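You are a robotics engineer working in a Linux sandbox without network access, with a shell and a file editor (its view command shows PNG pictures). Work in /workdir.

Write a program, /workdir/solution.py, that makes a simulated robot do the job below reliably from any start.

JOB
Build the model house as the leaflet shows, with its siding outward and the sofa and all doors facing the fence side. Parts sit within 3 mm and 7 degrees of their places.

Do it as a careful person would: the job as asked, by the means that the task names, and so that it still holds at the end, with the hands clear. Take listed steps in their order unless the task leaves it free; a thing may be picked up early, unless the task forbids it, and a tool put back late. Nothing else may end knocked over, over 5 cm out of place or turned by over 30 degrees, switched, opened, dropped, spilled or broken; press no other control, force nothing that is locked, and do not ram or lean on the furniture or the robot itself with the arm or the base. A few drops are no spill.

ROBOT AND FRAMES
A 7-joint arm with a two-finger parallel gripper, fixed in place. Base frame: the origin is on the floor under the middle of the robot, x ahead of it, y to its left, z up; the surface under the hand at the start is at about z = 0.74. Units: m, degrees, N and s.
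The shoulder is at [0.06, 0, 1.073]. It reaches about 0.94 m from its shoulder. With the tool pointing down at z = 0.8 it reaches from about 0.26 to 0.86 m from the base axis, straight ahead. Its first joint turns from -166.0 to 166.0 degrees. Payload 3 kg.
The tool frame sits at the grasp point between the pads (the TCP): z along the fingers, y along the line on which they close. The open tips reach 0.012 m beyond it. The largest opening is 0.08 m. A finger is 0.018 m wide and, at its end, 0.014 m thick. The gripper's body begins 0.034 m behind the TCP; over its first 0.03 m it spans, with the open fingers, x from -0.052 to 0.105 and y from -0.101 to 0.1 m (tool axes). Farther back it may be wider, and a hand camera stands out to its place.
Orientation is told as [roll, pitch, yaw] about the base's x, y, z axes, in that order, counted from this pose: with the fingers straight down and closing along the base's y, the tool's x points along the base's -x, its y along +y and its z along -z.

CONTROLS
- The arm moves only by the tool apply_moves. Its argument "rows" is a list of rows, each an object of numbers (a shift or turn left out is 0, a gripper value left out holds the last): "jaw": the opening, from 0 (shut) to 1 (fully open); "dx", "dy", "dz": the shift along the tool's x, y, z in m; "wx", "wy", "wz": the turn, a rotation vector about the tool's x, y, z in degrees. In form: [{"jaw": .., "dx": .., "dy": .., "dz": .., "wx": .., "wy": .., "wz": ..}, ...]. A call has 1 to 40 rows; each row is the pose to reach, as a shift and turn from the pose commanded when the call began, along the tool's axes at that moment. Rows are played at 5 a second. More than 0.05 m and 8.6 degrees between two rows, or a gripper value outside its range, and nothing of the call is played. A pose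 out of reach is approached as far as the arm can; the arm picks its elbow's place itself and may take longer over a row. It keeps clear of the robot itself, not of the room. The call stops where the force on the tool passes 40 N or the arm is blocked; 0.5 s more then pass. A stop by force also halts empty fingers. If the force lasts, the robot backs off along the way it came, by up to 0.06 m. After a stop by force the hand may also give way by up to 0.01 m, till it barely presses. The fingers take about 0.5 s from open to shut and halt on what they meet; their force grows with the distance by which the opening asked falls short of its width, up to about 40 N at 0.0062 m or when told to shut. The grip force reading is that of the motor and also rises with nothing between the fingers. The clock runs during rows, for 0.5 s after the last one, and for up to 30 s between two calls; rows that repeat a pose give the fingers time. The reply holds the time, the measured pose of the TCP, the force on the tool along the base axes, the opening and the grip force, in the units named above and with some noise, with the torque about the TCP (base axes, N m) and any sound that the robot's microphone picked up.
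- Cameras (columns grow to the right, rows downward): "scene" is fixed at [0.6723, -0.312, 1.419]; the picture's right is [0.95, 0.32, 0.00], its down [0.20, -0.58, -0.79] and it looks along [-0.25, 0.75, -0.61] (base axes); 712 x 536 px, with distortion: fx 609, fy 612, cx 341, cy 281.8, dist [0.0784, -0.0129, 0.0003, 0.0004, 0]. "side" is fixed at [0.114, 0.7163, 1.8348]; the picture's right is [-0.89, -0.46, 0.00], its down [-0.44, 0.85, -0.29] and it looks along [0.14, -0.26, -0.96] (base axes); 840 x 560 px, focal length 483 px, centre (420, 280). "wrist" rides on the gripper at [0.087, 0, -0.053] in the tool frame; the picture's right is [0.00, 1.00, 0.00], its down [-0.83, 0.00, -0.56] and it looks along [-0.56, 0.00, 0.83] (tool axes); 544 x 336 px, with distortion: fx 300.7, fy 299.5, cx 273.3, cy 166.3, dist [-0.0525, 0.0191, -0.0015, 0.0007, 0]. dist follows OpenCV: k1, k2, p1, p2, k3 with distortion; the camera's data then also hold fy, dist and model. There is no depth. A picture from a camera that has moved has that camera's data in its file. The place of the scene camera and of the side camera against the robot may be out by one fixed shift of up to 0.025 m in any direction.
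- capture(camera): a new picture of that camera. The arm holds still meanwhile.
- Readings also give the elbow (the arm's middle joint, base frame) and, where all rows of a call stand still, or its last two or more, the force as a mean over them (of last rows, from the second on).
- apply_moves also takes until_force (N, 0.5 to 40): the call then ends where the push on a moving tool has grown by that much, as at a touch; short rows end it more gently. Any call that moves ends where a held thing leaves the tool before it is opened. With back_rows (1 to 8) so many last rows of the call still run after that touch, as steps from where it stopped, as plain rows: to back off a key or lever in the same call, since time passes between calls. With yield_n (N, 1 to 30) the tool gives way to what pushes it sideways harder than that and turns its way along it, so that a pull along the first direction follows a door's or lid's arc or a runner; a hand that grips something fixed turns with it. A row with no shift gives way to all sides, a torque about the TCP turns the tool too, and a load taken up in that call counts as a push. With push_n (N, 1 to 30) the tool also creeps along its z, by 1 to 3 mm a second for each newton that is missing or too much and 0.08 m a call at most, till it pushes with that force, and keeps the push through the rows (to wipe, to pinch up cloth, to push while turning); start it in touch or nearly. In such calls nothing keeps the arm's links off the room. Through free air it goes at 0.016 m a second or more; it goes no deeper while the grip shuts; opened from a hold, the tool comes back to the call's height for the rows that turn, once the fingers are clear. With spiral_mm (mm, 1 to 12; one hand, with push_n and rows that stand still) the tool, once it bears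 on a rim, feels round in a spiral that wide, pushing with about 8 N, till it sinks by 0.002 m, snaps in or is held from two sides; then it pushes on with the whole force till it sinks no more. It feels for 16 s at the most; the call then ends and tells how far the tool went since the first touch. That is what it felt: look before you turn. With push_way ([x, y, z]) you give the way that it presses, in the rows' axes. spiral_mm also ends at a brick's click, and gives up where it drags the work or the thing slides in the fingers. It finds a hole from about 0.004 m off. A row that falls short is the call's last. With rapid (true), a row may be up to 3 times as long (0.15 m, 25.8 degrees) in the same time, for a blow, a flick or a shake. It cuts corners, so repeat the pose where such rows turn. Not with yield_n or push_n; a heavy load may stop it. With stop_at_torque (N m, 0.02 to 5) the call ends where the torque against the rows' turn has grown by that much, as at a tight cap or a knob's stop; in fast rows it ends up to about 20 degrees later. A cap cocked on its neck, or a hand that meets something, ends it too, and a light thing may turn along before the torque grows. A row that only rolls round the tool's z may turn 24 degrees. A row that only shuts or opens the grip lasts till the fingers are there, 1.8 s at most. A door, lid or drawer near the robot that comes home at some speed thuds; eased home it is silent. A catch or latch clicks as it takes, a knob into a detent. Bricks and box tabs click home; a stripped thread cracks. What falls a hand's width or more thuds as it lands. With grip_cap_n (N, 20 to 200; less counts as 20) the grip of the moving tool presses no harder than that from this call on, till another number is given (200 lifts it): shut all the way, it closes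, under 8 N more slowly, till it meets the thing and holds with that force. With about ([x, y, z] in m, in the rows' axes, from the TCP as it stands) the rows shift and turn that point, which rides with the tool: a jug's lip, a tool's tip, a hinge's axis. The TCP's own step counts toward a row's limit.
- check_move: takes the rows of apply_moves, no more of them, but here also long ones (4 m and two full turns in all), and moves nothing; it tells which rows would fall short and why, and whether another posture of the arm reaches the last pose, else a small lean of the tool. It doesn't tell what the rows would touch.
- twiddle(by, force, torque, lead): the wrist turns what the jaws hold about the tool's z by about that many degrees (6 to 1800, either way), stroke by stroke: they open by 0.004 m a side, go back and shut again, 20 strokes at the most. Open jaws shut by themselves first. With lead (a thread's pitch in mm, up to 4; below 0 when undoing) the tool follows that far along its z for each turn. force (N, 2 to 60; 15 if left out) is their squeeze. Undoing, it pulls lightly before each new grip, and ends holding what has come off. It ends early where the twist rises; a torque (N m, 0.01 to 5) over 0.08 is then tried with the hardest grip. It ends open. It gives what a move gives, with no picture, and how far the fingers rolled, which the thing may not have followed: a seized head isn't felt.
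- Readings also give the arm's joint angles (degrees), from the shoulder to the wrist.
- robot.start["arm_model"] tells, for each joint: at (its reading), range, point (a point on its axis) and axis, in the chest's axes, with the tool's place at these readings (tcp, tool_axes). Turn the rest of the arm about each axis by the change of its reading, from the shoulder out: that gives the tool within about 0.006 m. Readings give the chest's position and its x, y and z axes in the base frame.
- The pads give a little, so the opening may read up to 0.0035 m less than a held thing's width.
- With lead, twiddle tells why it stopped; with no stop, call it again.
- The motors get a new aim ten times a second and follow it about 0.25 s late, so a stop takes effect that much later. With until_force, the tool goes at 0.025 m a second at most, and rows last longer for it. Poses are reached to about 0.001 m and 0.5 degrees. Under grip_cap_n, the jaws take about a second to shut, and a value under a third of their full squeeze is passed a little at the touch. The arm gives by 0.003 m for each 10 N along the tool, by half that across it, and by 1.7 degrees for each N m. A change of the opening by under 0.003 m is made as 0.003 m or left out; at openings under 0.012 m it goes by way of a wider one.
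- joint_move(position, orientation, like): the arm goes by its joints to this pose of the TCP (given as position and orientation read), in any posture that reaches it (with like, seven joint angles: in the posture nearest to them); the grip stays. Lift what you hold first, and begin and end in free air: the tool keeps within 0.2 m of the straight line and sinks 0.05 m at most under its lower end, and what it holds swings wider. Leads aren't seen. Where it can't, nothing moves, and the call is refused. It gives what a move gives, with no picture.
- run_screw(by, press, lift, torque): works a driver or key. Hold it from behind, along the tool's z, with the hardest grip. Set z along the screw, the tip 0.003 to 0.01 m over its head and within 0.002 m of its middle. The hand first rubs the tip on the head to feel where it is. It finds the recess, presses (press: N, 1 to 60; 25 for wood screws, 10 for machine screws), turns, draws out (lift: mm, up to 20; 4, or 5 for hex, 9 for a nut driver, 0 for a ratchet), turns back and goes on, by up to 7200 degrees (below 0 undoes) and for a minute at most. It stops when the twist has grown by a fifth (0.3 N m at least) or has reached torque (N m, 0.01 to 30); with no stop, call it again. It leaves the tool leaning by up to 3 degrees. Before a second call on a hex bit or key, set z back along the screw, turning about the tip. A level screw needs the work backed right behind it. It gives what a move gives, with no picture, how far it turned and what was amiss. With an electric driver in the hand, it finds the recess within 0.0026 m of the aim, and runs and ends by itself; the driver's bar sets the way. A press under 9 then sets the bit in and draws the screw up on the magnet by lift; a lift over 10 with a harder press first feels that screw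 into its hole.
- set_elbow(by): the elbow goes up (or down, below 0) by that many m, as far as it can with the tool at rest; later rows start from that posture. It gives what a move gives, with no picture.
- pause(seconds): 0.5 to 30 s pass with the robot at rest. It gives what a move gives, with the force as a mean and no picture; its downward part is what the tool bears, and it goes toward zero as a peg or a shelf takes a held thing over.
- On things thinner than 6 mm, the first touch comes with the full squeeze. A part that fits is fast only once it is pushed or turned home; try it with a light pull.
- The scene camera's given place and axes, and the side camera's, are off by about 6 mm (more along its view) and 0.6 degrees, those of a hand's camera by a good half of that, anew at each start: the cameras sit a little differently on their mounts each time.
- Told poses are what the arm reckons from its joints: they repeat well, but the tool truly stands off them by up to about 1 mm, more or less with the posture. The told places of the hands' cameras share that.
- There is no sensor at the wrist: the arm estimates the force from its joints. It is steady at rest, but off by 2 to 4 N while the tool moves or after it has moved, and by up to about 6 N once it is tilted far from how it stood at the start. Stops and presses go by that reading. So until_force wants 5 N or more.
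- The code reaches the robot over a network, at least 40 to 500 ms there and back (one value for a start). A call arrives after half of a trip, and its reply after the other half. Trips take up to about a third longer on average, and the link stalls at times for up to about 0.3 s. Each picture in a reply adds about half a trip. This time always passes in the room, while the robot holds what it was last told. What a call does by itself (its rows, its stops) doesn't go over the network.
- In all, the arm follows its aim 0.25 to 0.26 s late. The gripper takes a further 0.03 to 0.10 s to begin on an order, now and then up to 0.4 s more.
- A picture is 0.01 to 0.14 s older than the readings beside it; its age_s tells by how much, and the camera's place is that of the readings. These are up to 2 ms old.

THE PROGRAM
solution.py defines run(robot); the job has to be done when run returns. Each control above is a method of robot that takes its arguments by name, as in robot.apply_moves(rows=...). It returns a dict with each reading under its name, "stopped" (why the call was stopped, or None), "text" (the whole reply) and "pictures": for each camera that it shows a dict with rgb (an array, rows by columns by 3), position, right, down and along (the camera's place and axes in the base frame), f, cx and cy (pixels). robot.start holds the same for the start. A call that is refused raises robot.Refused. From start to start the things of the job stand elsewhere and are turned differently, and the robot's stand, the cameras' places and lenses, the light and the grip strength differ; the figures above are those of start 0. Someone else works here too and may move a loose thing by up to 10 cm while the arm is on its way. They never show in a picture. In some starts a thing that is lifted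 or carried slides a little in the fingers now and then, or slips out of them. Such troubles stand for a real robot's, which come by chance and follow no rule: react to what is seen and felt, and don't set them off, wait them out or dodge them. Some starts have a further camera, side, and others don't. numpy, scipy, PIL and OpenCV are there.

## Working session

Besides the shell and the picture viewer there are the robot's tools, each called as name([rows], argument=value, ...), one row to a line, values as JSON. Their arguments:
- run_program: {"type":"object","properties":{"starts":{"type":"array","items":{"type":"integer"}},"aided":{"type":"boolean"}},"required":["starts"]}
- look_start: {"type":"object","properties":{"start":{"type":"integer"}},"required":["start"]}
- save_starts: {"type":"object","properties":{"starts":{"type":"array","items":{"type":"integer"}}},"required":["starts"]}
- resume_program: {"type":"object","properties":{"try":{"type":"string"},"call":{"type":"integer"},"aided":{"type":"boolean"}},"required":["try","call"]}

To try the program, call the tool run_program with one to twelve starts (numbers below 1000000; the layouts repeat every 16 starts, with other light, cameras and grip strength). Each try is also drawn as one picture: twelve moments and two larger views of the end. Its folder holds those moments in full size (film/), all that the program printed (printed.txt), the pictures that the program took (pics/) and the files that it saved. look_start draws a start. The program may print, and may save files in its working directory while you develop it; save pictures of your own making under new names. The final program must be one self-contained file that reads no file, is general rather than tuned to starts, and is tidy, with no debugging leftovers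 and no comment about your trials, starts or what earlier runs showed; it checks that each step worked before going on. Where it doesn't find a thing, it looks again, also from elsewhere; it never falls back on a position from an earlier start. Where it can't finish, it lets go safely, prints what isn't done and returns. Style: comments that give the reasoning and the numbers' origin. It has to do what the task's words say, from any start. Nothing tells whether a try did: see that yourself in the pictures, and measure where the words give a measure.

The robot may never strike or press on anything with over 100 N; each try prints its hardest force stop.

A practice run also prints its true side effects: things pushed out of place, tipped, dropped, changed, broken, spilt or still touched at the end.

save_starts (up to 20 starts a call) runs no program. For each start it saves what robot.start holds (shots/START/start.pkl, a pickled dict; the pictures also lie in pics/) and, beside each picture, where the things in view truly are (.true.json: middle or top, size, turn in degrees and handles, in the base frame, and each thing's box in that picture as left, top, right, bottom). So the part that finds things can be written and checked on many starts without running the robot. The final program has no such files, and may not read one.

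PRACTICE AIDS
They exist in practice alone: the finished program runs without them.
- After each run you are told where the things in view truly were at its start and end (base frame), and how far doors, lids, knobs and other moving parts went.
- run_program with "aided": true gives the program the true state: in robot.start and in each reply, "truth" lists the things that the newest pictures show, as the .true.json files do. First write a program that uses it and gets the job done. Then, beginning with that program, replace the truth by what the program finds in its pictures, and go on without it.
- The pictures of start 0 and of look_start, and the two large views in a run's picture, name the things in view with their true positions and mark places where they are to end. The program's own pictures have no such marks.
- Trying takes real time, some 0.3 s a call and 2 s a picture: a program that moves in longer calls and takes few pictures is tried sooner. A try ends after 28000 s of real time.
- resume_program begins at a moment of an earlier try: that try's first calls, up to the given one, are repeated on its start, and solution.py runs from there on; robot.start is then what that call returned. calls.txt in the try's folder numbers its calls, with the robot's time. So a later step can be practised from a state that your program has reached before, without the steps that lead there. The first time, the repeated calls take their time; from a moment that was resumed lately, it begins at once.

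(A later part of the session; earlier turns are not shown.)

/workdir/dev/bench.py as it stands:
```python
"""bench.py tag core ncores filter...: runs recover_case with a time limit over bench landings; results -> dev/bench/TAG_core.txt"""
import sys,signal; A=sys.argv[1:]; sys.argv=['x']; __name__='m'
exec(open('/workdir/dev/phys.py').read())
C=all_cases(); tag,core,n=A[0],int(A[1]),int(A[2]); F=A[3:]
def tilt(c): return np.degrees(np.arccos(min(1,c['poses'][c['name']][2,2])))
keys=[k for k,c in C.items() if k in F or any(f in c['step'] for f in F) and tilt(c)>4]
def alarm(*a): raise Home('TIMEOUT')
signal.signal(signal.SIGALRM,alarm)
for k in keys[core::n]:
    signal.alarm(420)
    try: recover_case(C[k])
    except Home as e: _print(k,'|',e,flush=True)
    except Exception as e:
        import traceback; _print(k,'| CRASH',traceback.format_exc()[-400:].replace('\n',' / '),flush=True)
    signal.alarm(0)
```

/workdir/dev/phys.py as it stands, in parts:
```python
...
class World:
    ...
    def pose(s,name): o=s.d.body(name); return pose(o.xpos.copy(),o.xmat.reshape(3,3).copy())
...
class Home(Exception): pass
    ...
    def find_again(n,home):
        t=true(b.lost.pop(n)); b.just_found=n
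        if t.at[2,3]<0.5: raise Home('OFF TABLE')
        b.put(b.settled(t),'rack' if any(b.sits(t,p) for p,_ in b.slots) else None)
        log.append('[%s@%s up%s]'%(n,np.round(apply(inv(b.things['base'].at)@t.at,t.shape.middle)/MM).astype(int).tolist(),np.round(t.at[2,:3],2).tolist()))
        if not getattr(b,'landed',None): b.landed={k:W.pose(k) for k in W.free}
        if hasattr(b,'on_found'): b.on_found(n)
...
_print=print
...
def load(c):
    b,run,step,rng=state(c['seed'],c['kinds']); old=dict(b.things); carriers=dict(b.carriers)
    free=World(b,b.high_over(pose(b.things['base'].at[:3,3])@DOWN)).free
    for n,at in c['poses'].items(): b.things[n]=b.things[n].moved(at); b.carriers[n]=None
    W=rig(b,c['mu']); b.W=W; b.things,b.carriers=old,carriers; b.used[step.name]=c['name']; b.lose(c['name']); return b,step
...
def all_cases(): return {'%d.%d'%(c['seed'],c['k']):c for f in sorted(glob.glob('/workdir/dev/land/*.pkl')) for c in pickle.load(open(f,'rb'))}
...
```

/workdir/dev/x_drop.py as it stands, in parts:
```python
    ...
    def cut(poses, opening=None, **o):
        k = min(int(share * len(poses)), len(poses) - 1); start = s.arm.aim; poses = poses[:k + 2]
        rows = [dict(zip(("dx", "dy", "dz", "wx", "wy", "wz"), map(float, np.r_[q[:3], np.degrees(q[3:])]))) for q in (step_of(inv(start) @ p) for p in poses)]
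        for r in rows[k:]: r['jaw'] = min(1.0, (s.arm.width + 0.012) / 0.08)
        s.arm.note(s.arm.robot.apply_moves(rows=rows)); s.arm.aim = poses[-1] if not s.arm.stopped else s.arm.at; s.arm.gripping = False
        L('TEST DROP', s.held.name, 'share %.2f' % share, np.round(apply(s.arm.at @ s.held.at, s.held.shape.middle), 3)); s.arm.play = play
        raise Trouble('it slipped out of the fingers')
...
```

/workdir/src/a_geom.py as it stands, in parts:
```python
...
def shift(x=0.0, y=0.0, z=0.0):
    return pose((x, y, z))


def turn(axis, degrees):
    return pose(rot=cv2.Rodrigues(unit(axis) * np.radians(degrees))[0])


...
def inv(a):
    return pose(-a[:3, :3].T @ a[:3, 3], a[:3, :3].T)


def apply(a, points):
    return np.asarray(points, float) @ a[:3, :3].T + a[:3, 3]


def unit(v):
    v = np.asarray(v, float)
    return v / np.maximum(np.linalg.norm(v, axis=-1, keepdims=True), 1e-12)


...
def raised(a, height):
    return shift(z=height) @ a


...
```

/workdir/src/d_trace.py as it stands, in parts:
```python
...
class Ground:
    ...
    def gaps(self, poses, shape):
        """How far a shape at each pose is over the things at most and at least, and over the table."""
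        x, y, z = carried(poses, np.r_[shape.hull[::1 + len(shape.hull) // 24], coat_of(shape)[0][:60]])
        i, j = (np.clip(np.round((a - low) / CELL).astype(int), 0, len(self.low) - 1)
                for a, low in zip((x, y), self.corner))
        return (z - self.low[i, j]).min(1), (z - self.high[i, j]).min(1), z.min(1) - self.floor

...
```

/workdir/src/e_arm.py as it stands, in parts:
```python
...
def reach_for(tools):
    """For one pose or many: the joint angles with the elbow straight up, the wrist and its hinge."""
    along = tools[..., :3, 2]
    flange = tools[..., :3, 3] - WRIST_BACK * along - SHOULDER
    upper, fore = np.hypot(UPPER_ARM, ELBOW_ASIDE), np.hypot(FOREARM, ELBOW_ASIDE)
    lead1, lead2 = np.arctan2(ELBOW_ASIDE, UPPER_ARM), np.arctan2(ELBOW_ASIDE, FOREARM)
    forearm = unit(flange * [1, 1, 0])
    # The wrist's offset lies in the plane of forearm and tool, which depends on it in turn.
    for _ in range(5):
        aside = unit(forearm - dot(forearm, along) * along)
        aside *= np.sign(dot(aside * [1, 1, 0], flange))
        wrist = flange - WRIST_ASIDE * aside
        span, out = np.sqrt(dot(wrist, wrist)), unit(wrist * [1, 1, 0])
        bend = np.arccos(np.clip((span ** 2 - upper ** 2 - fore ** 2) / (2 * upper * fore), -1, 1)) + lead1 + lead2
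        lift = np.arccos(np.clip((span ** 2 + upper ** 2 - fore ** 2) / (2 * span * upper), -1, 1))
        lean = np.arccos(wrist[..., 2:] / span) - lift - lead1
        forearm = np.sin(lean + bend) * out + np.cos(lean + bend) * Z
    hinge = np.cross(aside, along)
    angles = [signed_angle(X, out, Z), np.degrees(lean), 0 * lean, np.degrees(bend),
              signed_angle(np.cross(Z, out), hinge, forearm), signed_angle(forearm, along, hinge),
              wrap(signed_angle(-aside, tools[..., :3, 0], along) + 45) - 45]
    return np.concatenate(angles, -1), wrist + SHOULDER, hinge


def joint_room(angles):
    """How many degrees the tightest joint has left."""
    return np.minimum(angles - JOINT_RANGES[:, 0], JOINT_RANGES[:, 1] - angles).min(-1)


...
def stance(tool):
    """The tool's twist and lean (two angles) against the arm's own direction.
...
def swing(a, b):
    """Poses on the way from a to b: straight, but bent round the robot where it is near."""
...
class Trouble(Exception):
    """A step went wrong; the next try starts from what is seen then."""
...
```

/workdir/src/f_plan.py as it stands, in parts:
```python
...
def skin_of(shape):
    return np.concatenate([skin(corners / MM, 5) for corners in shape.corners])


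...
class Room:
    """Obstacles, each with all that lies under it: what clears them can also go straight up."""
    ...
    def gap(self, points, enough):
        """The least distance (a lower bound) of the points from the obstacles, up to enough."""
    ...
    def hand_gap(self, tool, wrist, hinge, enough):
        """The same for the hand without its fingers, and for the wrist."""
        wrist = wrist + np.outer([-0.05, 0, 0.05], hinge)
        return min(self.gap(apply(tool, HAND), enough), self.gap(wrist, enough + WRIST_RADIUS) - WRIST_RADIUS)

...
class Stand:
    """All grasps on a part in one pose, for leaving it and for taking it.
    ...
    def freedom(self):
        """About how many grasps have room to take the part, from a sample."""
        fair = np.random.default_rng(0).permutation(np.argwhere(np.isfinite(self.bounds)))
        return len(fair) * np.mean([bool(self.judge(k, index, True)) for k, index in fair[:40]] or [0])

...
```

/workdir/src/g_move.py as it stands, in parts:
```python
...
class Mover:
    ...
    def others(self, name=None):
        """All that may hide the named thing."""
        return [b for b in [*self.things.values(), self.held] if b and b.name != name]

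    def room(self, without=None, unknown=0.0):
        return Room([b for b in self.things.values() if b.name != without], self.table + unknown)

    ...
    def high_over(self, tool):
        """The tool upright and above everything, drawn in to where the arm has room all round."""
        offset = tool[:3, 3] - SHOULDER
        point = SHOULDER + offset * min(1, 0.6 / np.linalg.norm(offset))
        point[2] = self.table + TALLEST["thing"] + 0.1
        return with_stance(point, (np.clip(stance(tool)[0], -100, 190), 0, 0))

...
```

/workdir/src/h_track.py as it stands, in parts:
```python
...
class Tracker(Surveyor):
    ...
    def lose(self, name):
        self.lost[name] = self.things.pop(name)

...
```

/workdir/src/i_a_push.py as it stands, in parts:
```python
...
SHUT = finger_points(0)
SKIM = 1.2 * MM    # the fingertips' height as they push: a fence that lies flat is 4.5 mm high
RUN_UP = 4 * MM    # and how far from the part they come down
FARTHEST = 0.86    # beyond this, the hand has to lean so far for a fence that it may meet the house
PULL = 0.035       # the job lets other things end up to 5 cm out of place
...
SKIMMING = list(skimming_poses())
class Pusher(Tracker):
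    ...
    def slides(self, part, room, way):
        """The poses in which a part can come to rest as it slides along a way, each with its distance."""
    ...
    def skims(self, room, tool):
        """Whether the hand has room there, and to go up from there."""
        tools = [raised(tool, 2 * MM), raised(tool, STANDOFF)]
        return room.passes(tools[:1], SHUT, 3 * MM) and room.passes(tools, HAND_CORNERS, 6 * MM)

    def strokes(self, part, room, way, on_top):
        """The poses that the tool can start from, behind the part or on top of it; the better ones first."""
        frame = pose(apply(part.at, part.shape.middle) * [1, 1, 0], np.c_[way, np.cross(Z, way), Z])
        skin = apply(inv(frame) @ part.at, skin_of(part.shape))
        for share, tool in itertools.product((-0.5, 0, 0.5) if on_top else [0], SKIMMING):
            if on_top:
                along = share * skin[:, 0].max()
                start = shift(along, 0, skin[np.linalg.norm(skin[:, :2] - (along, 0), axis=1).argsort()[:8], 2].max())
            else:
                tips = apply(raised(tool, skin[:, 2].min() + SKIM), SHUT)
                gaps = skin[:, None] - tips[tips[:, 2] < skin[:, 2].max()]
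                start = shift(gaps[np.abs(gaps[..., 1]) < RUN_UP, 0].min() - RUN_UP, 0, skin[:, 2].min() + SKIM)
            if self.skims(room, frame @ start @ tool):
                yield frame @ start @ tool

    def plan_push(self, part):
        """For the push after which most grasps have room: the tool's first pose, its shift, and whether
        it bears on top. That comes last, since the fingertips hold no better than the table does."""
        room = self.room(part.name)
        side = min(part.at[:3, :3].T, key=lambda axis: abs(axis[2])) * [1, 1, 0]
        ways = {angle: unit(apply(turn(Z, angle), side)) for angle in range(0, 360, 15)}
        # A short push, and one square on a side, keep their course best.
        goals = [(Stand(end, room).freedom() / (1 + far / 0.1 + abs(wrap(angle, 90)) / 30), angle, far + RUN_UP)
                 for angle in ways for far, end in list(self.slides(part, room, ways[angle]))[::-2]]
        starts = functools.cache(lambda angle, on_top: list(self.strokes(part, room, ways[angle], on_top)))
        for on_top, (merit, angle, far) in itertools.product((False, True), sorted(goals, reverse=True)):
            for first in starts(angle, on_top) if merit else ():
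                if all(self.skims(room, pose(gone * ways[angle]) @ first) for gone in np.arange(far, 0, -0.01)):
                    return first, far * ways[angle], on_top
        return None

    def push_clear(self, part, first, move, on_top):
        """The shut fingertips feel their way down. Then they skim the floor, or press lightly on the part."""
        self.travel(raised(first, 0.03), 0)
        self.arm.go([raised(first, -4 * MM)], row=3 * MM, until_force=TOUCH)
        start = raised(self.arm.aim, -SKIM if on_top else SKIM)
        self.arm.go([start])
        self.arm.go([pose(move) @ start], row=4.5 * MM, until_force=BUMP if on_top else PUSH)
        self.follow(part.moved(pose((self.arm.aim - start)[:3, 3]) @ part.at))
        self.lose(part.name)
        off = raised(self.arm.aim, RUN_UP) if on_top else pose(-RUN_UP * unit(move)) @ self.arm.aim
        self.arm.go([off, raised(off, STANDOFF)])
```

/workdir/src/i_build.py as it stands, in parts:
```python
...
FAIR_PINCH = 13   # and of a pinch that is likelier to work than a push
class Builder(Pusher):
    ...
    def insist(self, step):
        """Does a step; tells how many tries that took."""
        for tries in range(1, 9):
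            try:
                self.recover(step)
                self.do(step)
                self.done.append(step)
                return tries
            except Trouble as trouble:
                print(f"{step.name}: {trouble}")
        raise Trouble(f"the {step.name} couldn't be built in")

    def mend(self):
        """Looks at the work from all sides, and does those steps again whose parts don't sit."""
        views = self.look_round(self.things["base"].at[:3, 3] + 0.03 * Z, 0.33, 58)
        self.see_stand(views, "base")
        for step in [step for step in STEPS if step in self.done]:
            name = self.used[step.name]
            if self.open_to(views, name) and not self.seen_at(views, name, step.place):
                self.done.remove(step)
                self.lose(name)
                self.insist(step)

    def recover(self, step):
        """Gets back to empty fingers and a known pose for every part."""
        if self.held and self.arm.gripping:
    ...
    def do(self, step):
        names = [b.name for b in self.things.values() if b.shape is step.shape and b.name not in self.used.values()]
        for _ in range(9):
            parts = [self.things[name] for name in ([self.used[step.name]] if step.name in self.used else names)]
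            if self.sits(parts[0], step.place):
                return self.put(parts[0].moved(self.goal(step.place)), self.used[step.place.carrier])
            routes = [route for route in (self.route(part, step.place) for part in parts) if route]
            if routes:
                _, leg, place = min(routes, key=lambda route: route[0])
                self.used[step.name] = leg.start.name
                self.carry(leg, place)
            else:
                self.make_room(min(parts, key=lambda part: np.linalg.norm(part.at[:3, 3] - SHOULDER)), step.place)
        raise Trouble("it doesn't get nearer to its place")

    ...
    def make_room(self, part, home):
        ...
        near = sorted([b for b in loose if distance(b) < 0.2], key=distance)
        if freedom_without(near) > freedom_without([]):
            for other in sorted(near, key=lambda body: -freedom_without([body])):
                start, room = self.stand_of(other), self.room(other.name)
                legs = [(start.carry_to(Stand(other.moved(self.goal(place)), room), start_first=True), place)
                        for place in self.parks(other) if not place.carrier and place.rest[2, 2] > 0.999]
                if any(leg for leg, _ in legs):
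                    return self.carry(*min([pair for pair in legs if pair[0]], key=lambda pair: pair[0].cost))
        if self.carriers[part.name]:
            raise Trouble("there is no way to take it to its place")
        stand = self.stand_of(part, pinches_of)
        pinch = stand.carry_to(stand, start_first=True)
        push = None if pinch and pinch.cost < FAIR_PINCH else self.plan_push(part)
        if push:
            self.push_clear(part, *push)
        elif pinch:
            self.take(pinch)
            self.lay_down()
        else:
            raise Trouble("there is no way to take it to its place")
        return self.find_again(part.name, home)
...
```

View /tmp/a.png

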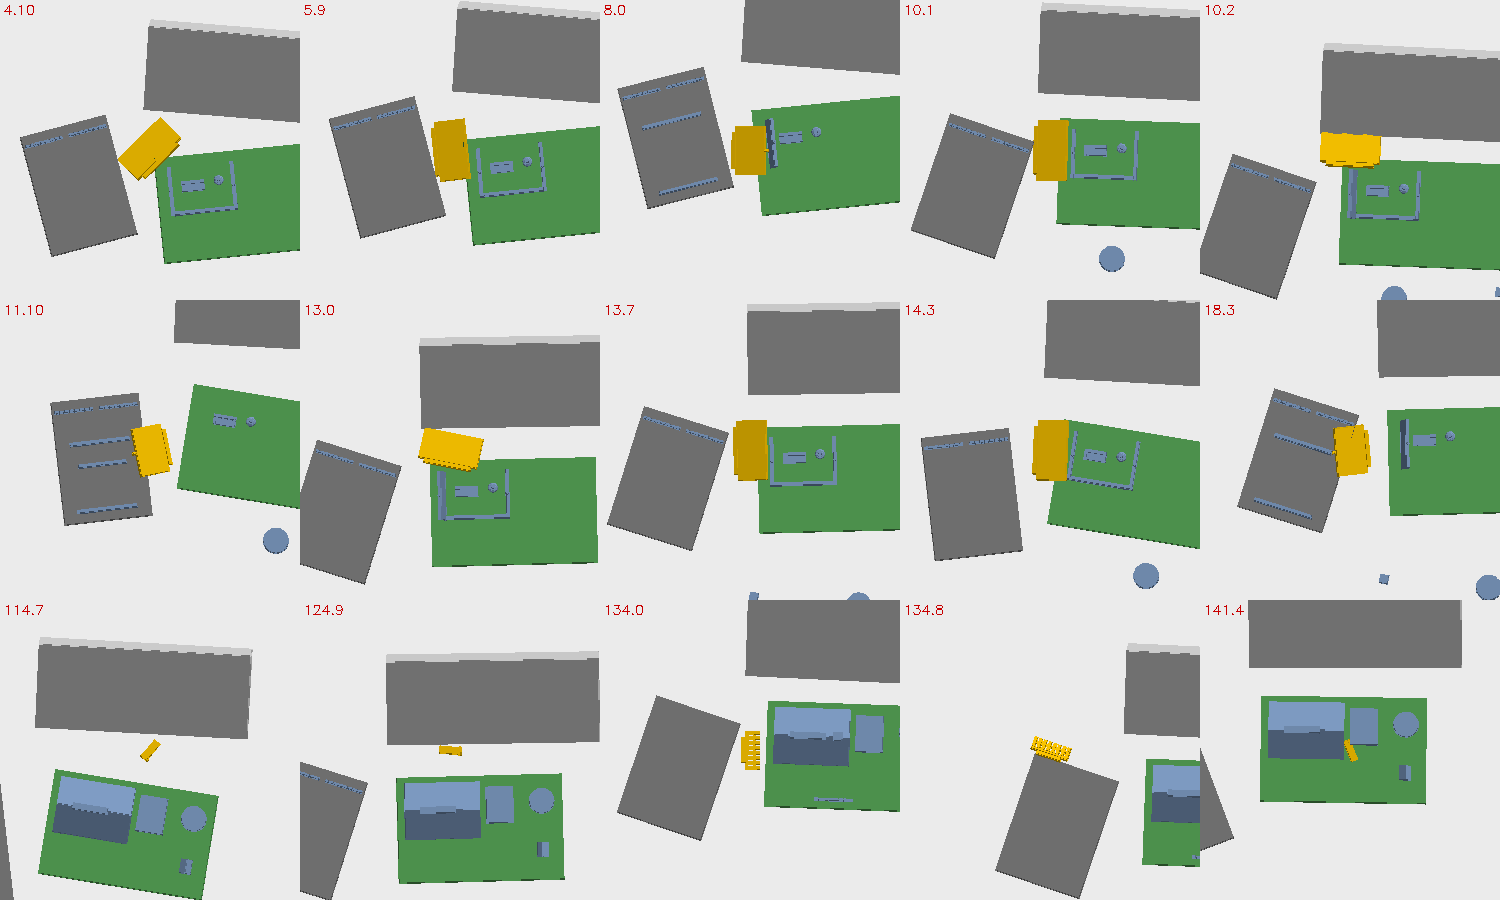

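```bash
cd /workdir && cat > /tmp/f2.py <<'EOF'
import sys; A=sys.argv[1:]; sys.argv=['x']; __name__='m'
exec(open('/workdir/dev/phys.py').read())
C=all_cases()
def kills(b,part,room,way):
    frame = pose(apply(part.at, part.shape.middle) * [1, 1, 0], np.c_[way, np.cross(Z, way), Z]); sk = apply(inv(frame) @ part.at, skin_of(part.shape))
    R={o.name:Room([o],0) for o in b.others(part.name)}; K=collections.Counter()
    for tool in SKIMMING[::5]:
        tips = apply(shift(0,0,sk[:, 2].min() + SKIM)@tool, SHUT); gaps = sk[:, None] - tips[tips[:, 2] < sk[:, 2].max()]
        behind = gaps[np.abs(gaps[..., 1]) < RUN_UP, 0].min() - RUN_UP; t = raised(frame @ shift(behind, 0, sk[:, 2].min() + SKIM) @ tool,0.002)
        a,w,h=reach_for(t); y=['joint']*int(joint_room(a)<0)+['f:'+n for n,r in R.items() if r.gap(apply(t,SHUT),0.003)<0.0029]+['h:'+n for n,r in R.items() if r.hand_gap(t,w,h,0.006)<0.0059]
        K.update(y or ['OK' if b.skims(room,raised(t,-0.002)) else 'hull'])
    return dict(K)
for k in A:
    c=C[k]; b,step=load(c); b.find_again(c['name'],step.place); part=b.things[c['name']]; room=b.room(part.name); _print(k,b.log,len(SKIMMING[::5]))
    side = min(part.at[:3, :3].T, key=lambda axis: abs(axis[2])) * [1, 1, 0]
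    for angle in range(0,360,15):
        way = unit(apply(turn(Z, angle), side)); ends=list(b.slides(part,room,way))
        if not ends or ends[-1][0]<0.025: continue
        fr=[round(Stand(e,room).freedom()) for f,e in ends[::-3]]
        _print(' ',angle,np.round(way@b.things['base'].at[:3,:3],1)[:2],round(ends[-1][0],2),'free',fr,kills(b,part,room,way) if max(fr) else '')
EOF
OMP_NUM_THREADS=1 timeout 550 python /tmp/f2.py 11.10 18.3 134.0 134.8 114.7 141.4 2>&1 | cut -c1-230
```

```text
11.10 ['[wall 2@[-230, -39, -3] up[-0.03, 0.94, 0.34]]'] 135
  0 [ 0.4 -0.9] 0.04 free [0, 0] 
  135 [0.4 0.9] 0.03 free [0] 
  150 [0.2 1. ] 0.1 free [0, 0, 0, 0] 
  165 [-0.1  1. ] 0.04 free [0, 0] 
18.3 ['[wall 3@[-241, 27, 0] up[0.13, -0.94, 0.3]]'] 135
  165 [-0.2 -1. ] 0.03 free [0] 
  180 [ 0.1 -1. ] 0.22 free [113, 84, 76, 42, 34, 0, 0, 0] {'f:rack': 135, 'f:fence 2': 125, 'h:fence 2': 99, 'h:wall 2': 50, 'joint': 48, 'h:fence 1': 30, 'h:wall 4': 80, 'h:rack': 34, 'h:base': 22, 'h:leaflet': 29, 'h:sofa': 2, 
  195 [ 0.3 -0.9] 0.12 free [0, 0, 0, 0] 
  210 [ 0.6 -0.8] 0.06 free [0, 0] 
  225 [ 0.8 -0.7] 0.04 free [0, 0] 
  240 [ 0.9 -0.4] 0.04 free [0, 0] 
  255 [ 1.  -0.2] 0.03 free [0] 
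  270 [1.  0.1] 0.03 free [0] 
134.0 ['[fence 1@[-197, 6, -17] up[0.0, 1.0, 0.0]]'] 135
  0 [-0.  1.] 0.1 free [0, 0, 0, 0] 
  150 [-0.5 -0.9] 0.03 free [0] 
  165 [-0.2 -1. ] 0.24 free [302, 278, 266, 266, 209, 166, 86, 14] {'f:base': 77, 'h:wall 2': 124, 'h:wall 4': 87, 'h:attic floor': 129, 'h:house roof': 133, 'h:chimney': 54, 'joint': 33, 'h:sofa': 34, 'h:rack': 25, 'h:wall 1': 62
  180 [ 0. -1.] 0.24 free [300, 300, 288, 266, 108, 43, 29, 0] {'h:wall 2': 113, 'h:wall 4': 74, 'h:attic floor': 121, 'h:house roof': 124, 'joint': 37, 'h:chimney': 44, 'f:rack': 40, 'h:sofa': 23, 'h:rack': 27, 'h:base': 43, 'h:w
  345 [0.2 1. ] 0.03 free [0] 
134.8 ['[fence 1@[-358, 116, -8] up[0.0, -0.86, -0.51]]'] 135
  0 [ 1.  -0.3] 0.15 free [0, 0, 116, 23, 0] {'joint': 135, 'h:rack': 22, 'h:surroundings': 2}
  15 [ 1. -0.] 0.15 free [0, 0, 8, 0, 0] {'joint': 135, 'h:rack': 27, 'h:surroundings': 2}
  30 [1.  0.2] 0.12 free [0, 0, 0, 0] 
  45 [0.9 0.5] 0.11 free [0, 0, 0, 0] 
  60 [0.7 0.7] 0.14 free [0, 0, 0, 0, 0] 
  75 [0.5 0.9] 0.2 free [0, 0, 0, 0, 0, 0, 0] 
  90 [0.3 1. ] 0.2 free [0, 0, 0, 0, 0, 0, 0] 
  105 [0. 1.] 0.19 free [0, 0, 0, 0, 0, 0, 0] 
  120 [-0.2  1. ] 0.19 free [0, 0, 0, 0, 0, 0, 0] 
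  135 [-0.5  0.9] 0.21 free [0, 0, 0, 0, 0, 0, 0] 
  150 [-0.7  0.7] 0.24 free [0, 0, 0, 0, 0, 0, 0, 0] 
  165 [-0.9  0.5] 0.2 free [0, 0, 0, 0, 0, 0, 0] 
  180 [-1.   0.3] 0.17 free [0, 0, 0, 0, 0, 0] 
114.7 ['[chimney@[16, 174, -12] up[1.0, 0.0, 0.04]]'] 135
  30 [-1.  0.] 0.06 free [0, 0] 
  45 [-1.  -0.2] 0.24 free [0, 0, 0, 0, 0, 0, 0, 0] 
  60 [-0.9 -0.5] 0.08 free [0, 0, 0] 
  75 [-0.7 -0.7] 0.06 free [0, 0] 
  90 [-0.5 -0.9] 0.04 free [0, 0] 
  105 [-0.3 -1. ] 0.04 free [0, 0] 
  120 [-0. -1.] 0.04 free [0, 0] 
  135 [ 0.2 -1. ] 0.04 free [0, 0] 
  150 [ 0.5 -0.9] 0.04 free [0, 0] 
  165 [ 0.7 -0.7] 0.05 free [0, 0] 
  180 [ 0.9 -0.5] 0.08 free [0, 0, 0] 
  195 [ 1.  -0.3] 0.24 free [1375, 1359, 353, 145, 70, 36, 0, 0] {'joint': 19, 'h:leaflet': 124, 'h:wall 3': 47, 'h:wall 4': 61, 'h:attic floor': 73, 'h:house roof': 88, 'h:garage roof': 48, 'h:base': 32, 'h:heater': 10, 'h:garage
  210 [ 1. -0.] 0.24 free [961, 972, 973, 362, 70, 72, 0, 0] {'h:leaflet': 121, 'h:wall 3': 56, 'h:wall 4': 73, 'h:attic floor': 86, 'h:house roof': 97, 'h:heater': 16, 'h:garage': 37, 'h:garage roof': 45, 'h:base': 36, 'joint': 1
  225 [1.  0.2] 0.05 free [0, 0] 
141.4 ['[chimney@[14, -1, 8] up[0.0, 1.0, 0.04]]'] 135
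  75 [ 0.1 -1. ] 0.24 free [538, 1111, 1208, 1084, 90] {'f:base': 135, 'f:wall 3': 132, 'f:garage': 135, 'f:attic floor': 135, 'f:garage roof': 135, 'f:house roof': 135, 'h:wall 3': 127, 'h:wall 1': 87, 'h:attic floor': 132, 'h:ga
```

```bash
cd /workdir && cat > /tmp/e7.py <<'EOF'
from dev.ed import *
f='src/i_a_push.py'
cut(f,'''    def strokes(self, part, room, way, on_top):''','''    def plan_push(self''','''    def strokes(self, part, room, way, contact):
        """The poses that the tool can start from; first those that are upright and square."""
        frame = pose(apply(part.at, part.shape.middle) * [1, 1, 0], np.c_[way, np.cross(Z, way), Z])
        outline = apply(inv(frame) @ part.at, skin_of(part.shape))
        spot = outline.max(0) * (*contact, 0)
        top = outline[np.linalg.norm((outline - spot)[:, :2], axis=1).argsort()[:8], 2].max()
        for tool in SKIMMING:
            if contact in ON_TOP:
                tool = pose(spot + top * Z) @ tool
            else:
                tool = pose(spot + (outline[:, 2].min() + SKIM) * Z) @ tool
                tips = apply(tool, SHUT)
                gaps = outline[:, None] - tips[tips[:, 2] < outline[:, 2].max()]
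                tool = shift(gaps[np.abs(gaps[..., 1]) < RUN_UP, 0].min() - RUN_UP) @ tool
            if self.skims(room, frame @ tool):
                yield frame @ tool

''')
sub(f,'''        """For the push after which most grasps have room: the tool's first pose, its shift, and whether
        it bears on top. That comes last, since the fingertips hold no better than the table does."""''',
'''        """For the push after which most grasps have room: the tool's first pose, its shift and the contact."""''')
cut(f,'''        starts = functools.cache(''','''    def push_clear(''','''        starts = functools.cache(lambda angle, contact: list(self.strokes(part, room, ways[angle], contact)))
        for contact, (merit, angle, far) in itertools.product(BEHIND + ON_TOP, sorted(goals, reverse=True)):
            for first in starts(angle, contact) if merit else ():
                if all(self.skims(room, pose(gone * ways[angle]) @ first) for gone in np.arange(far, 0, -0.01)):
                    return first, far * ways[angle], contact in ON_TOP
        return None

''')
sub(f,'''shift and the contact."""''','''shift, and if it is on top."""''')
sub(f,'''FARTHEST = ''','''# Where they meet it, along and across the push, as shares of its half size. On top comes last,
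# since the tips hold no better than the table does, and so it follows only part of the way.
BEHIND, ON_TOP = [(-1, 0), (-1, -0.6), (-1, 0.6)], [(-0.5, 0), (0, 0), (0.5, 0)]
FARTHEST = ''')
f='src/i_build.py'
sub(f,'''        else:
            raise Trouble("there is no way to take it to its place")
''','''        else:
            self.lose(part.name)
            raise Trouble("there is no way to take it to its place")
''')
sub(f,'''        if self.carriers[part.name]:
            raise Trouble("there is no way to take it to its place")
''','')
sub(f,'''push = None if pinch and pinch.cost < FAIR_PINCH else self.plan_push(part)''','''push = None if self.carriers[part.name] or pinch and pinch.cost < FAIR_PINCH else self.plan_push(part)''')
sub(f,"for _ in range(9):\n            parts","for _ in range(5):\n            parts")
EOF
PYTHONPATH=. python /tmp/e7.py
cat > /tmp/f5.py <<'EOF'
import sys; A=sys.argv[1:]; sys.argv=['x']; __name__='m'
exec(open('/workdir/dev/phys.py').read())
C=all_cases(); c=C['122.4']; b,step=load(c); tr=b.travel
def travel(t,o=None):
    a=b.arm.aim
    try: tr(t,o)
    except Trouble:
        room=b.room(); load_=b.load(o)
        for n,p in(('start',a),('now',b.arm.aim),('target',t),('high',b.high_over(t))):
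            an,w,h=reach_for(p); _print(n,np.round(p[:3,3],3),np.round(stance(p)),np.round(an),round(joint_room(an)),room.gap(apply(p,load_),0.05),room.hand_gap(p,w,h,0.05))
        for lev in (0,0.03,0.1,0.2,0.3):
            path=swing(*(raised(p,max(0,t[2,3]+lev-p[2,3])) for p in (b.arm.aim,t))); _print(lev,np.round(joint_room(reach_for(np.array(path))[0])))
        raise Home('x')
b.travel=travel
try: b.insist(step)
except Home: pass
_print(b.log)
EOF
OMP_NUM_THREADS=1 timeout 550 python /tmp/f5.py
```

```text
start [0.152 0.735 0.836] [ 78. -50.  10.] [ 94.  72.   0.  43. -46.  91. -56.] 3 0.0416839460487155 0.0488285941304164
now [0.137 0.738 0.875] [  67. -129.   40.] [  98.  100.    0.   27. -120.  136.  -74.] -13 0.043510628646804994 -0.09450153166881287
target [0.136 0.74  0.863] [  77. -134.   31.] [  98.  101.    0.   27. -122.  134.  -77.] -13 0.031999999999999806 -0.10941791024969366
high [0.119 0.574 1.139] [77.  0.  0.] [ 84.   3.   0. 105.   0.  72. -77.] 65 0.05 0.05
0 [-13. -13.]
0.03 [-13. -13.]
0.1 [-13. -13.]
0.2 [-13. -13.]
0.3 [-13.   5.]
['[fence 2@[-326, 169, 0] up[0.0, 1.0, -0.0]]', 'take(fence 2 c17 w36)', '>0.0', 'take(fence 2 c8 w4)', '>rack']
```

```bash
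cd /workdir && P="114.7 124.9 134.0 134.10 140.6 114.8 124.0 8.0 10.1 13.7 14.9 18.3 14.3 17.2 21.6 21.10"; sed -i 's/signal.alarm(420)/signal.alarm(300)/' dev/bench.py; for c in 0 1; do (OMP_NUM_THREADS=1 nohup python dev/bench.py d $c 2 $P > dev/bench/d_$c.txt 2>&1 &); done; cat src/h_survey.py src/d_find.py
```

```text
# ---------------------------------------------------------------- the survey

LIKELY, SURE = 1.0, 1.35   # of a Finding's merit: edges and paint each count up to 1
LEAD = 0.06                # what one way round must have over the other to be believed


def lawn_in(picture):
    """Roughly where a fixed camera sees the most grass green within reach, or None."""
    view = View(picture)
    red, green, blue = cv2.split(view.smooth)
    rows, columns = np.nonzero((green > 1.18 * red) & (green > 1.35 * blue) & (green > 25))
    rays = np.c_[(np.c_[columns, rows] - view.centre) / view.focal, np.ones(len(rows))] @ view.told[:3, :3].T
    points = view.told[:3, 3] + rays * (TABLE - view.told[2, 3]) / rays[:, 2:]
    points = points[np.linalg.norm(points - SHOULDER, axis=1) < 0.94]
    if len(points) < 200:
        return None
    points = points[np.linalg.norm(points - np.median(points, axis=0), axis=1) < 1.1 * BASE.radius]
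    return np.percentile(points, [3, 97], axis=0).mean(0) if len(points) else None


class Surveyor(Mover):
    """Finds the things on the table with the hand camera."""

    def survey(self):
        self.views = []
        self.find_base()
        self.find_leaflet()
        self.unknown = TALLEST["part"]
        self.scan(0)
        self.calibrate()
        self.find_table()
        self.find_rack()
        for name, shape in LOOSE.items():
            self.put(self.find(name, shape))
        self.unknown, self.views = TALLEST["loose part"], []

    def add_view(self, target, distance, dip, headings):
        view = self.look_at(np.array(target), distance, dip, headings)
        self.views += [view] if view else []
        return [view] if view else []

    def find_base(self):
        hints = [lawn_in(picture) for name, picture in self.arm.robot.start["pictures"].items() if name != "wrist"]
        ahead = bearing(self.arm.at[:3, 3])
        sweep = [apply(flat(*SHOULDER[:2], TABLE, ahead + a), 0.52 * X) for a in (0, 35, -35, 70, -70)]
        for point in [h for h in hints if h is not None] + sweep:
            for aside in (25, -25):
                self.add_view(point, 0.43, 64, [bearing(point) + aside, bearing(point)])
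            self.sight.take_white(self.views)
            found = self.candidates(self.views, "base", BASE, point, 0.35)
            if found and found[0].paint > 0.5:
                body, _ = self.sight.fit(self.views, found[0].body, [], (10, 10, 10, 1, 1, 3), (12, 8, 5, 3))
                return self.put(body)
        raise Trouble("the base wasn't found")

    def find_leaflet(self):
        """It stands behind the base and faces the robot; the hand has to keep off it."""
        base = self.things["base"]
        away = base.at @ turn(Z, 0 if base.at[:2, 1] @ base.at[:2, 3] > 0 else 180)
        body, behind = Body("leaflet", LEAFLET, away), apply(away, (0, 0.22, 0.04))
        for aside in (0, 20, -20):
            starts = [away @ flat(0, 0.2, BASE.low[2], a) for a in range(-33, 34, 3)]
            found = self.sight.locate(self.views[-4:], body, [base], starts, 0.15, (5, 5, 5, 1, 1, 3))[0]
            if found.merit > LIKELY:
                return self.put(found.body)
            self.add_view(behind, 0.5, 50, [bearing(behind) + aside])
        raise Trouble("the leaflet wasn't found")

    def scan(self, aside):
        """Two rows of pictures along the table, which the leaflet stands square to."""
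        square = flat(*self.things["base"].at[:2, 3], self.table, yaw_of(self.things["leaflet"].at))
        heading = yaw_of(square) + 90 + aside
        near = [(x, -0.185, 0.35, 80) for x in (-0.33, -0.11, 0.11, 0.33, 0.5)]
        far = [(x, y, 0.38, 62) for x, y in ((0.5, 0.11), (0.3, 0.13), (-0.35, 0))]
        for x, y, distance, dip in near + far:
            point = apply(square, (x, y, 0))
            self.add_view(point, distance, dip, [heading, bearing(point)])
        self.sight.take_white(self.views)

    def calibrate(self):
        """The base seen with the hand turned all round tells where the camera really sits."""
        middle = self.things["base"].at[:3, 3]
        for aside, dip in ((150, 72), (75, 56), (-80, 56)):
            self.add_view(middle, 0.3, dip, bearing(middle) + aside * np.array([1, 0.85, 0.7]))
        base, _ = self.sight.fit(self.views, self.things["base"], self.others("base"), (10, 10, 10, 0.3, 0.3, 3),
                                 (12, 8, 5, 3, 2), calibrate=True)
        # The base leaves the camera's height open by a few mm; the fingers in the pictures settle it.
        rough, known, fits = self.sight.mount, fingers(FULL_OPENING), []
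        for nearer in (0, 2.5 * MM, -2.5 * MM):
            self.sight.mount = shift(z=nearer) @ rough
            body, _ = self.sight.fit(self.views, base, self.others("base"), (3, 3, 3, 0.2, 0.2, 1), (10, 6, 4, 2),
                                     calibrate=True, known=known)
            edges = np.mean([self.sight.quality(self.views, b, self.others(b.name))[0] for b in [body, *known]])
            fits.append((edges, body, self.sight.mount))
        edges, base, self.sight.mount = max(fits, key=lambda fit: fit[0])
        if edges < 0.5:
            raise Trouble("the camera couldn't be calibrated")
        self.table = base.at[2, 3] + BASE.low[2]
        self.put(self.standing(base))
        self.put(self.sight.fit(self.views, self.standing(self.things["leaflet"]), self.others("leaflet"),
                                RESTING, (8, 5, 3))[0])

    def find_table(self):
        """Its edges bound the search for parts, and tell where the wall and the furniture are."""
        leaflet = self.things["leaflet"].at
        starts = [leaflet @ flat(0, -0.1, 0, a) for a in np.arange(-18, 18.1, 1.5)]
        for aside in (30, -30, None):
            best, *rivals = self.sight.locate(self.views, Body("table", TABLE_TOP, leaflet), self.others(), starts,
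                                              0.2, (10, 10, 0.5, 0.05, 0.05, 1))
            # Its rim is pale on pale, so it need only stand out from the other tries.
            if best.edges > 0.4 or best.edges > 2 * max([0.1] + [rival.edges for rival in rivals]):
                self.top = best.body.moved(flat(*best.body.at[:2, 3], self.table, yaw_of(best.body.at)))
                return self.put(Body("surroundings", SURROUNDINGS, self.top.at))
            if aside:
                self.scan(aside)
        raise Trouble("the table's edges weren't found")

    def standing(self, body):
        """The body set level on the table."""
        return body.moved(flat(*body.at[:2, 3], self.table - body.shape.low[2], yaw_of(body.at)))

    def candidates(self, views, name, shape, centre, span):
        """Findings of a shape standing on the table at the likeliest patches of paint, the best first."""
        others, room, found = self.others(name), self.room(name, -1), []
        height = self.table + min(0.6 * (shape.high - shape.low)[2], 0.025)
        feet = self.sight.seeds(views, shape, height, centre, span, others) * [1, 1, 0] + self.table * Z
        if self.top:
            feet = feet[TABLE_TOP.clearance(apply(inv(self.top.at), feet - 0.01 * Z)) < 10 * MM]
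        for foot in [f for f in feet if room.gap(f[None], 5 * MM) > 4 * MM][:6]:
            near = self.sight.best_views(views, foot, 3)
            if near and not (found and found[-1].merit > SURE):
                found.append(self.sight.standing_near(near, Body(name, shape, np.eye(4)), others, self.table,
                                                      foot, 0.01 + 0.5 * shape.radius))
        return sorted(found, key=lambda f: -f.merit)

    def confirm(self, views, finding):
        """Looks closer, and at its front or back, unless a Finding is plain; gives a body or None."""
        name, shape, close = finding.body.name, finding.body.shape, []
        for look in range(3):
            middle = apply(finding.body.at, shape.middle)
            seen, lead = close + self.sight.best_views(views, middle, 2 if close else 3), np.inf
            if close:
                finding = self.sight.standing_near(seen, finding.body, self.others(name), self.table, middle,
                                                   0.005 + 0.2 * shape.radius)
            if shape.period == 360 and shape is not FULL_RACK:
                finding, rival = self.sight.either_way(seen, finding.body, self.others(name))
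                lead = finding.merit - rival.merit
            if close and finding.merit < LIKELY:
                return None
            if (finding.merit > SURE or close) and lead > LEAD / (1 + len(close)):
                return self.standing(finding.body)
            if look < 2:
                faces = yaw_of(finding.body.at) + np.array([90, -90, 60, -60, 120, -120])
                headings = faces if shape.period == 360 else bearing(middle) + np.array([0, 45, -45, 90])
                headings = sorted(headings, key=lambda h: abs(wrap(h - bearing(middle) - 30)))
                self.put(finding.body)
                close += self.add_view(middle, 0.19 + shape.radius, 50, np.roll(headings, -3 * look))
                del self.things[name]
        return None

    def find(self, name, shape):
        """Looks for a thing in the pictures so far, then in new ones from other sides."""
        for aside in (30, -30, None):
            found = self.candidates(self.views, name, shape, self.things["base"].at[:2, 3], 0.75)
            for finding in [f for f in found if f.merit > 0.8 * LIKELY][:3]:
                body = self.confirm(self.views, finding)
                if body:
                    return body
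            if aside:
                self.scan(aside)
        raise Trouble(f"the {name} wasn't found")

    def find_rack(self):
        """Finds the rack and its end with the fences, then which wall stands where and which way round."""
        self.put(self.standing(self.find("rack", FULL_RACK)))
        rack, views = self.things["rack"].at, []
        middle = apply(rack, 0.03 * Z)
        for heading in sorted(yaw_of(rack) + np.array([90, -90]), key=lambda h: abs(wrap(h - bearing(middle)))):
            views += self.add_view(middle, 0.28, 58, heading + np.array([0, 15, -15, 30, -30]))
            rack = max((self.fences_on(views, rack @ turn(Z, way)) for way in (0, 180)),
                       key=lambda found: sum(f.merit for f in found))
            self.put(rack[0].body)
            contents = rack[1:] + self.walls_on(views, rack[0].body.at)
            rack = rack[0].body.at
            if len(contents) == 6 and min(f.merit for f in contents) > LIKELY:
                for finding in contents:
                    at = flat(*finding.body.at[:2, 3], rack[2, 3], yaw_of(finding.body.at))
                    self.put(finding.body.moved(at), "rack")
                # Each slot takes a part that is no longer than the one it held, either way round.
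                self.slots = [(Place("rack", (*slot, 0, yaw), TAB_DEEP), np.ptp(finding.body.shape.hull[:, 0]))
                              for slot, finding in zip(RACK_FENCE_SLOTS + RACK_WALL_SLOTS, contents) for yaw in (0, 180)]
                return
        raise Trouble("the parts in the rack couldn't be told apart")

    def fences_on(self, views, at):
        """Findings of a rack about this pose and of the two fences in it."""
        views = views + self.sight.best_views(self.views, at[:3, 3], 2)
        rack = self.sight.locate(views, Body("rack", FULL_RACK, at), self.others("rack"), [at], 10 * MM)[0]
        rack.body = self.standing(rack.body)
        slots = [rack.body.at @ shift(x * MM, y * MM) for x, y in RACK_FENCE_SLOTS]
        fences = [self.sight.locate(views, Body(f"fence {k + 1}", FENCE, slot), [rack.body], [slot], 4 * MM)[0]
                  for k, slot in enumerate(slots)]
        return [Finding(Body("rack", RACK, rack.body.at), rack.edges, rack.paint), *fences]

    def walls_on(self, views, at):
        """Findings of the four walls in the rack, or none if two orders fit about as well."""
        unnamed = [Body(f"wall {k + 1}", WALLS["end wall"], at @ shift(x * MM, y * MM))
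                   for k, (x, y) in enumerate(RACK_WALL_SLOTS)]
        found = [{shape: self.sight.either_way(views, Body(wall.name, shape, wall.at), self.others() + unnamed)[0]
                  for shape in WALLS.values()} for wall in unnamed]
        wanted = [step.shape for step in STEPS if step.shape in WALLS.values()]
        orders = [[slot[shape] for slot, shape in zip(found, order)] for order in set(itertools.permutations(wanted))]
        best, rival = sorted(orders, key=lambda order: -sum(w.merit for w in order))[:2]
        return best if sum(w.merit - r.merit for w, r in zip(best, rival)) > LEAD else []
# ---------------------------------------------------------------- finding things

RESTING = (5, 5, 0.4, 0.15, 0.15, 6)   # leeway of a thing that stands on something level
CELL = 4 * MM


def grid_step(shape):
    return float(np.clip(shape.radius / 14, 1.5 * MM, 10 * MM))


def turned_about_middle(shape, at, axis, angles):
    pivot = pose(apply(at, shape.middle))
    return [pivot @ turn(axis, angle) @ inv(pivot) @ at for angle in angles]


def turn_step(shape):
    """An angle that moves the shape's rim by a little more than a step of the search."""
    return np.degrees(1.6 * grid_step(shape) / shape.radius)


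class Finder(Sight):
    """Finds shapes in pictures: first by their paint, then by their edges."""

    def patches(self, view, paints):
        if paints == ("steel",):
            # Grey on the grey table: a patch that is darker and bluer than a plain table round it.
            tint = view.tint - self.table_tint.astype(np.float32)
            own, around = cv2.GaussianBlur(tint, (0, 0), 2), cv2.medianBlur(
                np.clip(tint * 100 + 128, 0, 255).astype(np.uint8), 41) / np.float32(100) - 1.28
            odd = np.clip((own - around) @ [-10, 10, -1.5], 0, 1)
            return (odd * (np.abs(own) < (0.1, 0.1, 0.9)).all(2)
                    * (np.abs(around) < (0.04, 0.04, 0.55)).all(2)).astype(np.float32)
        return np.max([self.likeness(view.tint, paint) for paint in paints], axis=0)

    def covered(self, view, bodies):
        """The pixels that these bodies or the fingers take up."""
        mask = np.zeros(view.rgb.shape[:2], np.uint8)
        mask[FINGER_ROW:] = 1
        for body in bodies:
            for corners in body.shape.corners:
                points = apply(self.in_camera(view, body), corners)
                if points[:, 2].min() > 0.03:
                    cv2.fillConvexPoly(mask, cv2.convexHull(view.pixels(points)[0].astype(np.int32)), 1)
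        return cv2.dilate(mask, np.ones((5, 5), np.uint8)).astype(np.float32)

    def from_above(self, views, images, centre, span, height, others=()):
        """Cells of a level plane, and the mean of what the images show there beside the others."""
        line = np.arange(-span, span, CELL)
        cells = np.stack(np.meshgrid(centre[0] + line, centre[1] + line, [height]), -1).reshape(-1, 3)
        total, looks = np.zeros((2, len(cells)))
        for view, image in zip(views, images):
            uv, inside = view.pixels(apply(inv(view.tool @ self.mount), cells))
            inside[inside] = sample(self.covered(view, others), uv[inside]) < 0.5
            total[inside] += sample(image, uv[inside])
            looks += inside
        return cells, (total / (looks + 0.6)).reshape(len(line), -1)

    def seeds(self, views, shape, height, centre, span, others):
        """Places where all views that look there see a patch of its paint, the best first."""
        patches = [self.patches(view, shape.paints) for view in views]
        cells, level = self.from_above(views, patches, centre, span, height, others)
        width = np.sort(shape.high - shape.low)[1] / CELL
        level = ndimage.gaussian_filter(level, width / 4)
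        # A small thing is a patch on its own, not a piece of a large one.
        level = level - 0.7 * ndimage.gaussian_filter(level, width)
        peaks = np.flatnonzero((level == ndimage.maximum_filter(level, max(width, 5))) & (level > 0.02))
        return cells[peaks[np.argsort(-level.ravel()[peaks])]]

    def best_views(self, views, point, count):
        """The nearest views that have a point well inside their picture."""
        ranked = []
        for view in views:
            own = apply(inv(view.tool @ self.mount), [point])
            (u, v), inside = (a[0] for a in view.pixels(own))
            edge = min(u, view.size[0] - u, v, FINGER_ROW + 40 - v)
            if inside and edge > 0:
                ranked.append((np.linalg.norm(own) + 0.3 * max(0, 1 - edge / 60), view))
        return [view for _, view in sorted(ranked, key=lambda r: r[0])[:count]]

    def judge(self, views, body, others):
        return Finding(body, *self.quality(views, body, others))

    def locate(self, views, body, others, starts, span, leeway=RESTING, axes=(X, Y), keep=3):
        """Searches about these poses and fits the best; gives Findings, the best first."""
        shape, step, out = body.shape, grid_step(body.shape), []
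        for at in self.search(views, body, others, starts, span, step, axes, keep):
            if step > 2.5 * MM:
                near = turned_about_middle(shape, at, np.cross(*axes), np.linspace(-1, 1, 9) * turn_step(shape))
                at = self.search(views, body, others, near, 1.6 * step, step / 4, axes, keep=1)[0]
            out.append(self.judge(views, self.fit(views, body.moved(at), others, leeway, (4, 2))[0], others))
        return sorted(out, key=lambda f: -f.merit)

    def either_way(self, views, body, others):
        """A standing body fitted as it is and turned round, the better Finding first."""
        both = []
        for at in (body.at, body.at @ turn(Z, 180)):
            both += self.locate(views, body, others, [at], 2 * grid_step(body.shape) + 0.1 * body.shape.radius)[:1]
        return sorted(both, key=lambda f: -f.merit)

    def standing_near(self, views, body, others, floor, point, span):
        """The best Finding of a body that stands upright near a point, turned any way."""
        shape = body.shape
        start = shift(point[0], point[1], floor - shape.low[2]) @ pose(-shape.middle * [1, 1, 0])
        starts = turned_about_middle(shape, start, Z, np.arange(0, shape.period + 1e-3, turn_step(shape)))
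        return self.locate(views, body, others, starts, span)[0]


class Finding:
    def __init__(self, body, edges, paint, support=0):
        self.body, self.edges, self.paint, self.support = body, edges, paint, support
        # The right paint alone proves little: the table is as pale as a fence.
        self.merit = edges + min(paint, 1.7 * edges)
```

```bash
cd /workdir && cat > /tmp/e8.py <<'EOF'
from dev.ed import *
f='src/i_build.py'
sub(f,'''                self.recover(step)
                self.do(step)
''','''                self.recover(step)
                if tries == 4:   # a knocked part may lie in the way
                    self.mend()
                self.do(step)
''')
sub(f,'''            self.lose(name)
            raise Trouble("it doesn't seem to sit right")
''','''            self.lose(name)
            if carrier:
                raise Trouble("it doesn't seem to sit right")
            self.find_again(name, place)   # on the table it may well have fallen over
''')
EOF
PYTHONPATH=. python /tmp/e8.py; sleep 420; cat dev/bench/d_*.txt | cut -c1-420; cat dev/build.py; cat dev/x_resume.py
```

```text
8.0 start11 right wall | NO WAY | [wall3@[-176,27,-1]up[0.04,0.93,0.36]]  F0 13s
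13.7 start14 window wall | NO WAY | [wall4@[-180,61,-3]up[0.0,-0.92,0.4]] DRAG[-53, -197] [wall4@[-181,60,-3]up[-0.0,-0.92,0.39]] DRAG[-44, -158] [wall4@[-182,59,-4]up[-0.01,-0.92,0.38]] DRAG[-40, -138] [wall4@[-183,58,-4]up[-0.01,-0.93,0.37]] DRAG[-41, -138] [wall4@[-183,57,-4]up[-0.01,-0.93,0.36]] DRAG[-48, -157] [wall4@[-184,56,-4]up[-0.02,-0.94,0.35]] "it doesn't get nearer to" DRAG[-56, -175] [wall4@[-185,55,-4]
10.1 start28 window wall | NO WAY | [wall4@[-183,41,-4]up[0.0,-0.93,0.37]] DRAG[2, -224] [wall4@[-181,18,-3]up[0.01,-0.93,0.37]]  F11 48s
14.3 start210 window wall | TIMEOUT | [wall4@[-183,40,-3]up[0.04,-0.94,0.34]] DRAG[-87, 115] [wall4@[-184,40,-4]up[0.05,-0.94,0.33]] DRAG[-45, 59] [wall4@[-185,41,-4]up[0.05,-0.95,0.32]] DRAG[-46, 58] [wall4@[-186,41,-4]up[0.05,-0.95,0.32]] DRAG[-46, 58] [wall4@[-186,41,-4]up[0.05,-0.95,0.32]] DRAG[-46, 58] [wall4@[-187,41,-4]up[0.05,-0.95,0.31]] "it doesn't get nearer to" DRAG[-46, 58] [wall4@[-187,41,-4]up[0.05,-0.
17.2 start28 window wall | NO WAY | [wall4@[-179,34,-3]up[0.0,-0.91,0.41]] DRAG[2, -224] [wall4@[-182,31,-4]up[0.01,-0.93,0.37]]  F13 44s
"""build.py [final] [state=RUN:N] [extra dev modules]: concatenates src modules (+ logging unless final) into solution.py"""
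import sys,os,glob,base64
parts=[open(f).read().strip('\n') for f in sorted(glob.glob('/workdir/src/*.py'))]
args=sys.argv[1:]
if 'final' not in args:
    parts.append(open('/workdir/dev/x_log.py').read().replace('#HOOKS',open('/workdir/dev/hooks.py').read()))
    for m in args:
        if m.startswith('state='):
            r,n=m[6:].split(':'); f=sorted(glob.glob(f'/workdir/runs/{r}*/st/{int(n):03d}_*.pkl'))[0]; print(f)
            parts.append('import base64\n_STATE=pickle.loads(base64.b64decode(%r))\n'%base64.b64encode(open(f,'rb').read())+open('/workdir/dev/x_resume.py').read())
        else: parts.append(open(f'/workdir/dev/{m}.py').read())
open('/workdir/solution.py','w').write('\n\n\n'.join(parts)+'\n')
compile(open('/workdir/solution.py').read(),'solution.py','exec')
def _restore(b):
    d = _STATE; dec = lambda x: x and Body(x[0], _SHAPES[x[1]], x[2], x[3])
    b.things = {x[0]: dec(x) for x in d['things']}; b.carriers = d['carriers']; b.held = dec(d['held']); b.sight.mount = d['mount']; b.sight.table_tint = d['white']
    b.table = d['table']; b.used = dict(d['built']); b.arm.gripping = bool(b.held); b.arm.aim = d['aim']; b.arm.skew = d['skew']; b.arm.at = d['skew'] @ b.arm.at; b.unknown = TALLEST['loose part']; b.views = []
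    b.top = Body('table', TABLE_TOP, d['top']); b.lost = {x[0]: dec(x) for x in d['lost']}; b.done = [s for s in STEPS if s.name in d['done']]
    b.slots = [(Place('rack', (*s, 0, y), 8), l) for (s, y), l in zip(itertools.product(RACK_FENCE_SLOTS + RACK_WALL_SLOTS, (0, 180)), d['slots'])]
    if 'old' in d: b.lost[d['old'][0]] = Body(d['old'][0], _SHAPES[d['old'][1]], d['result'])
    return b
Surveyor.survey = _restore
_init = Arm.__init__
def _arm_init(s, robot):
    robot.start = {**robot.start, 'pictures': {'wrist': dict(rgb=np.zeros((8, 8, 3)), f=1, cx=0, cy=0, right=Y, down=X, along=-Z, position=Z)}} if 'position' in robot.start else robot.start
    _init(s, robot); s.told_ahead = _STATE.get('ahead', 0)
Arm.__init__ = _arm_init
_insist = Builder.insist
Builder.insist = lambda s, step: 1 if step in s.done else _insist(s, step)
```

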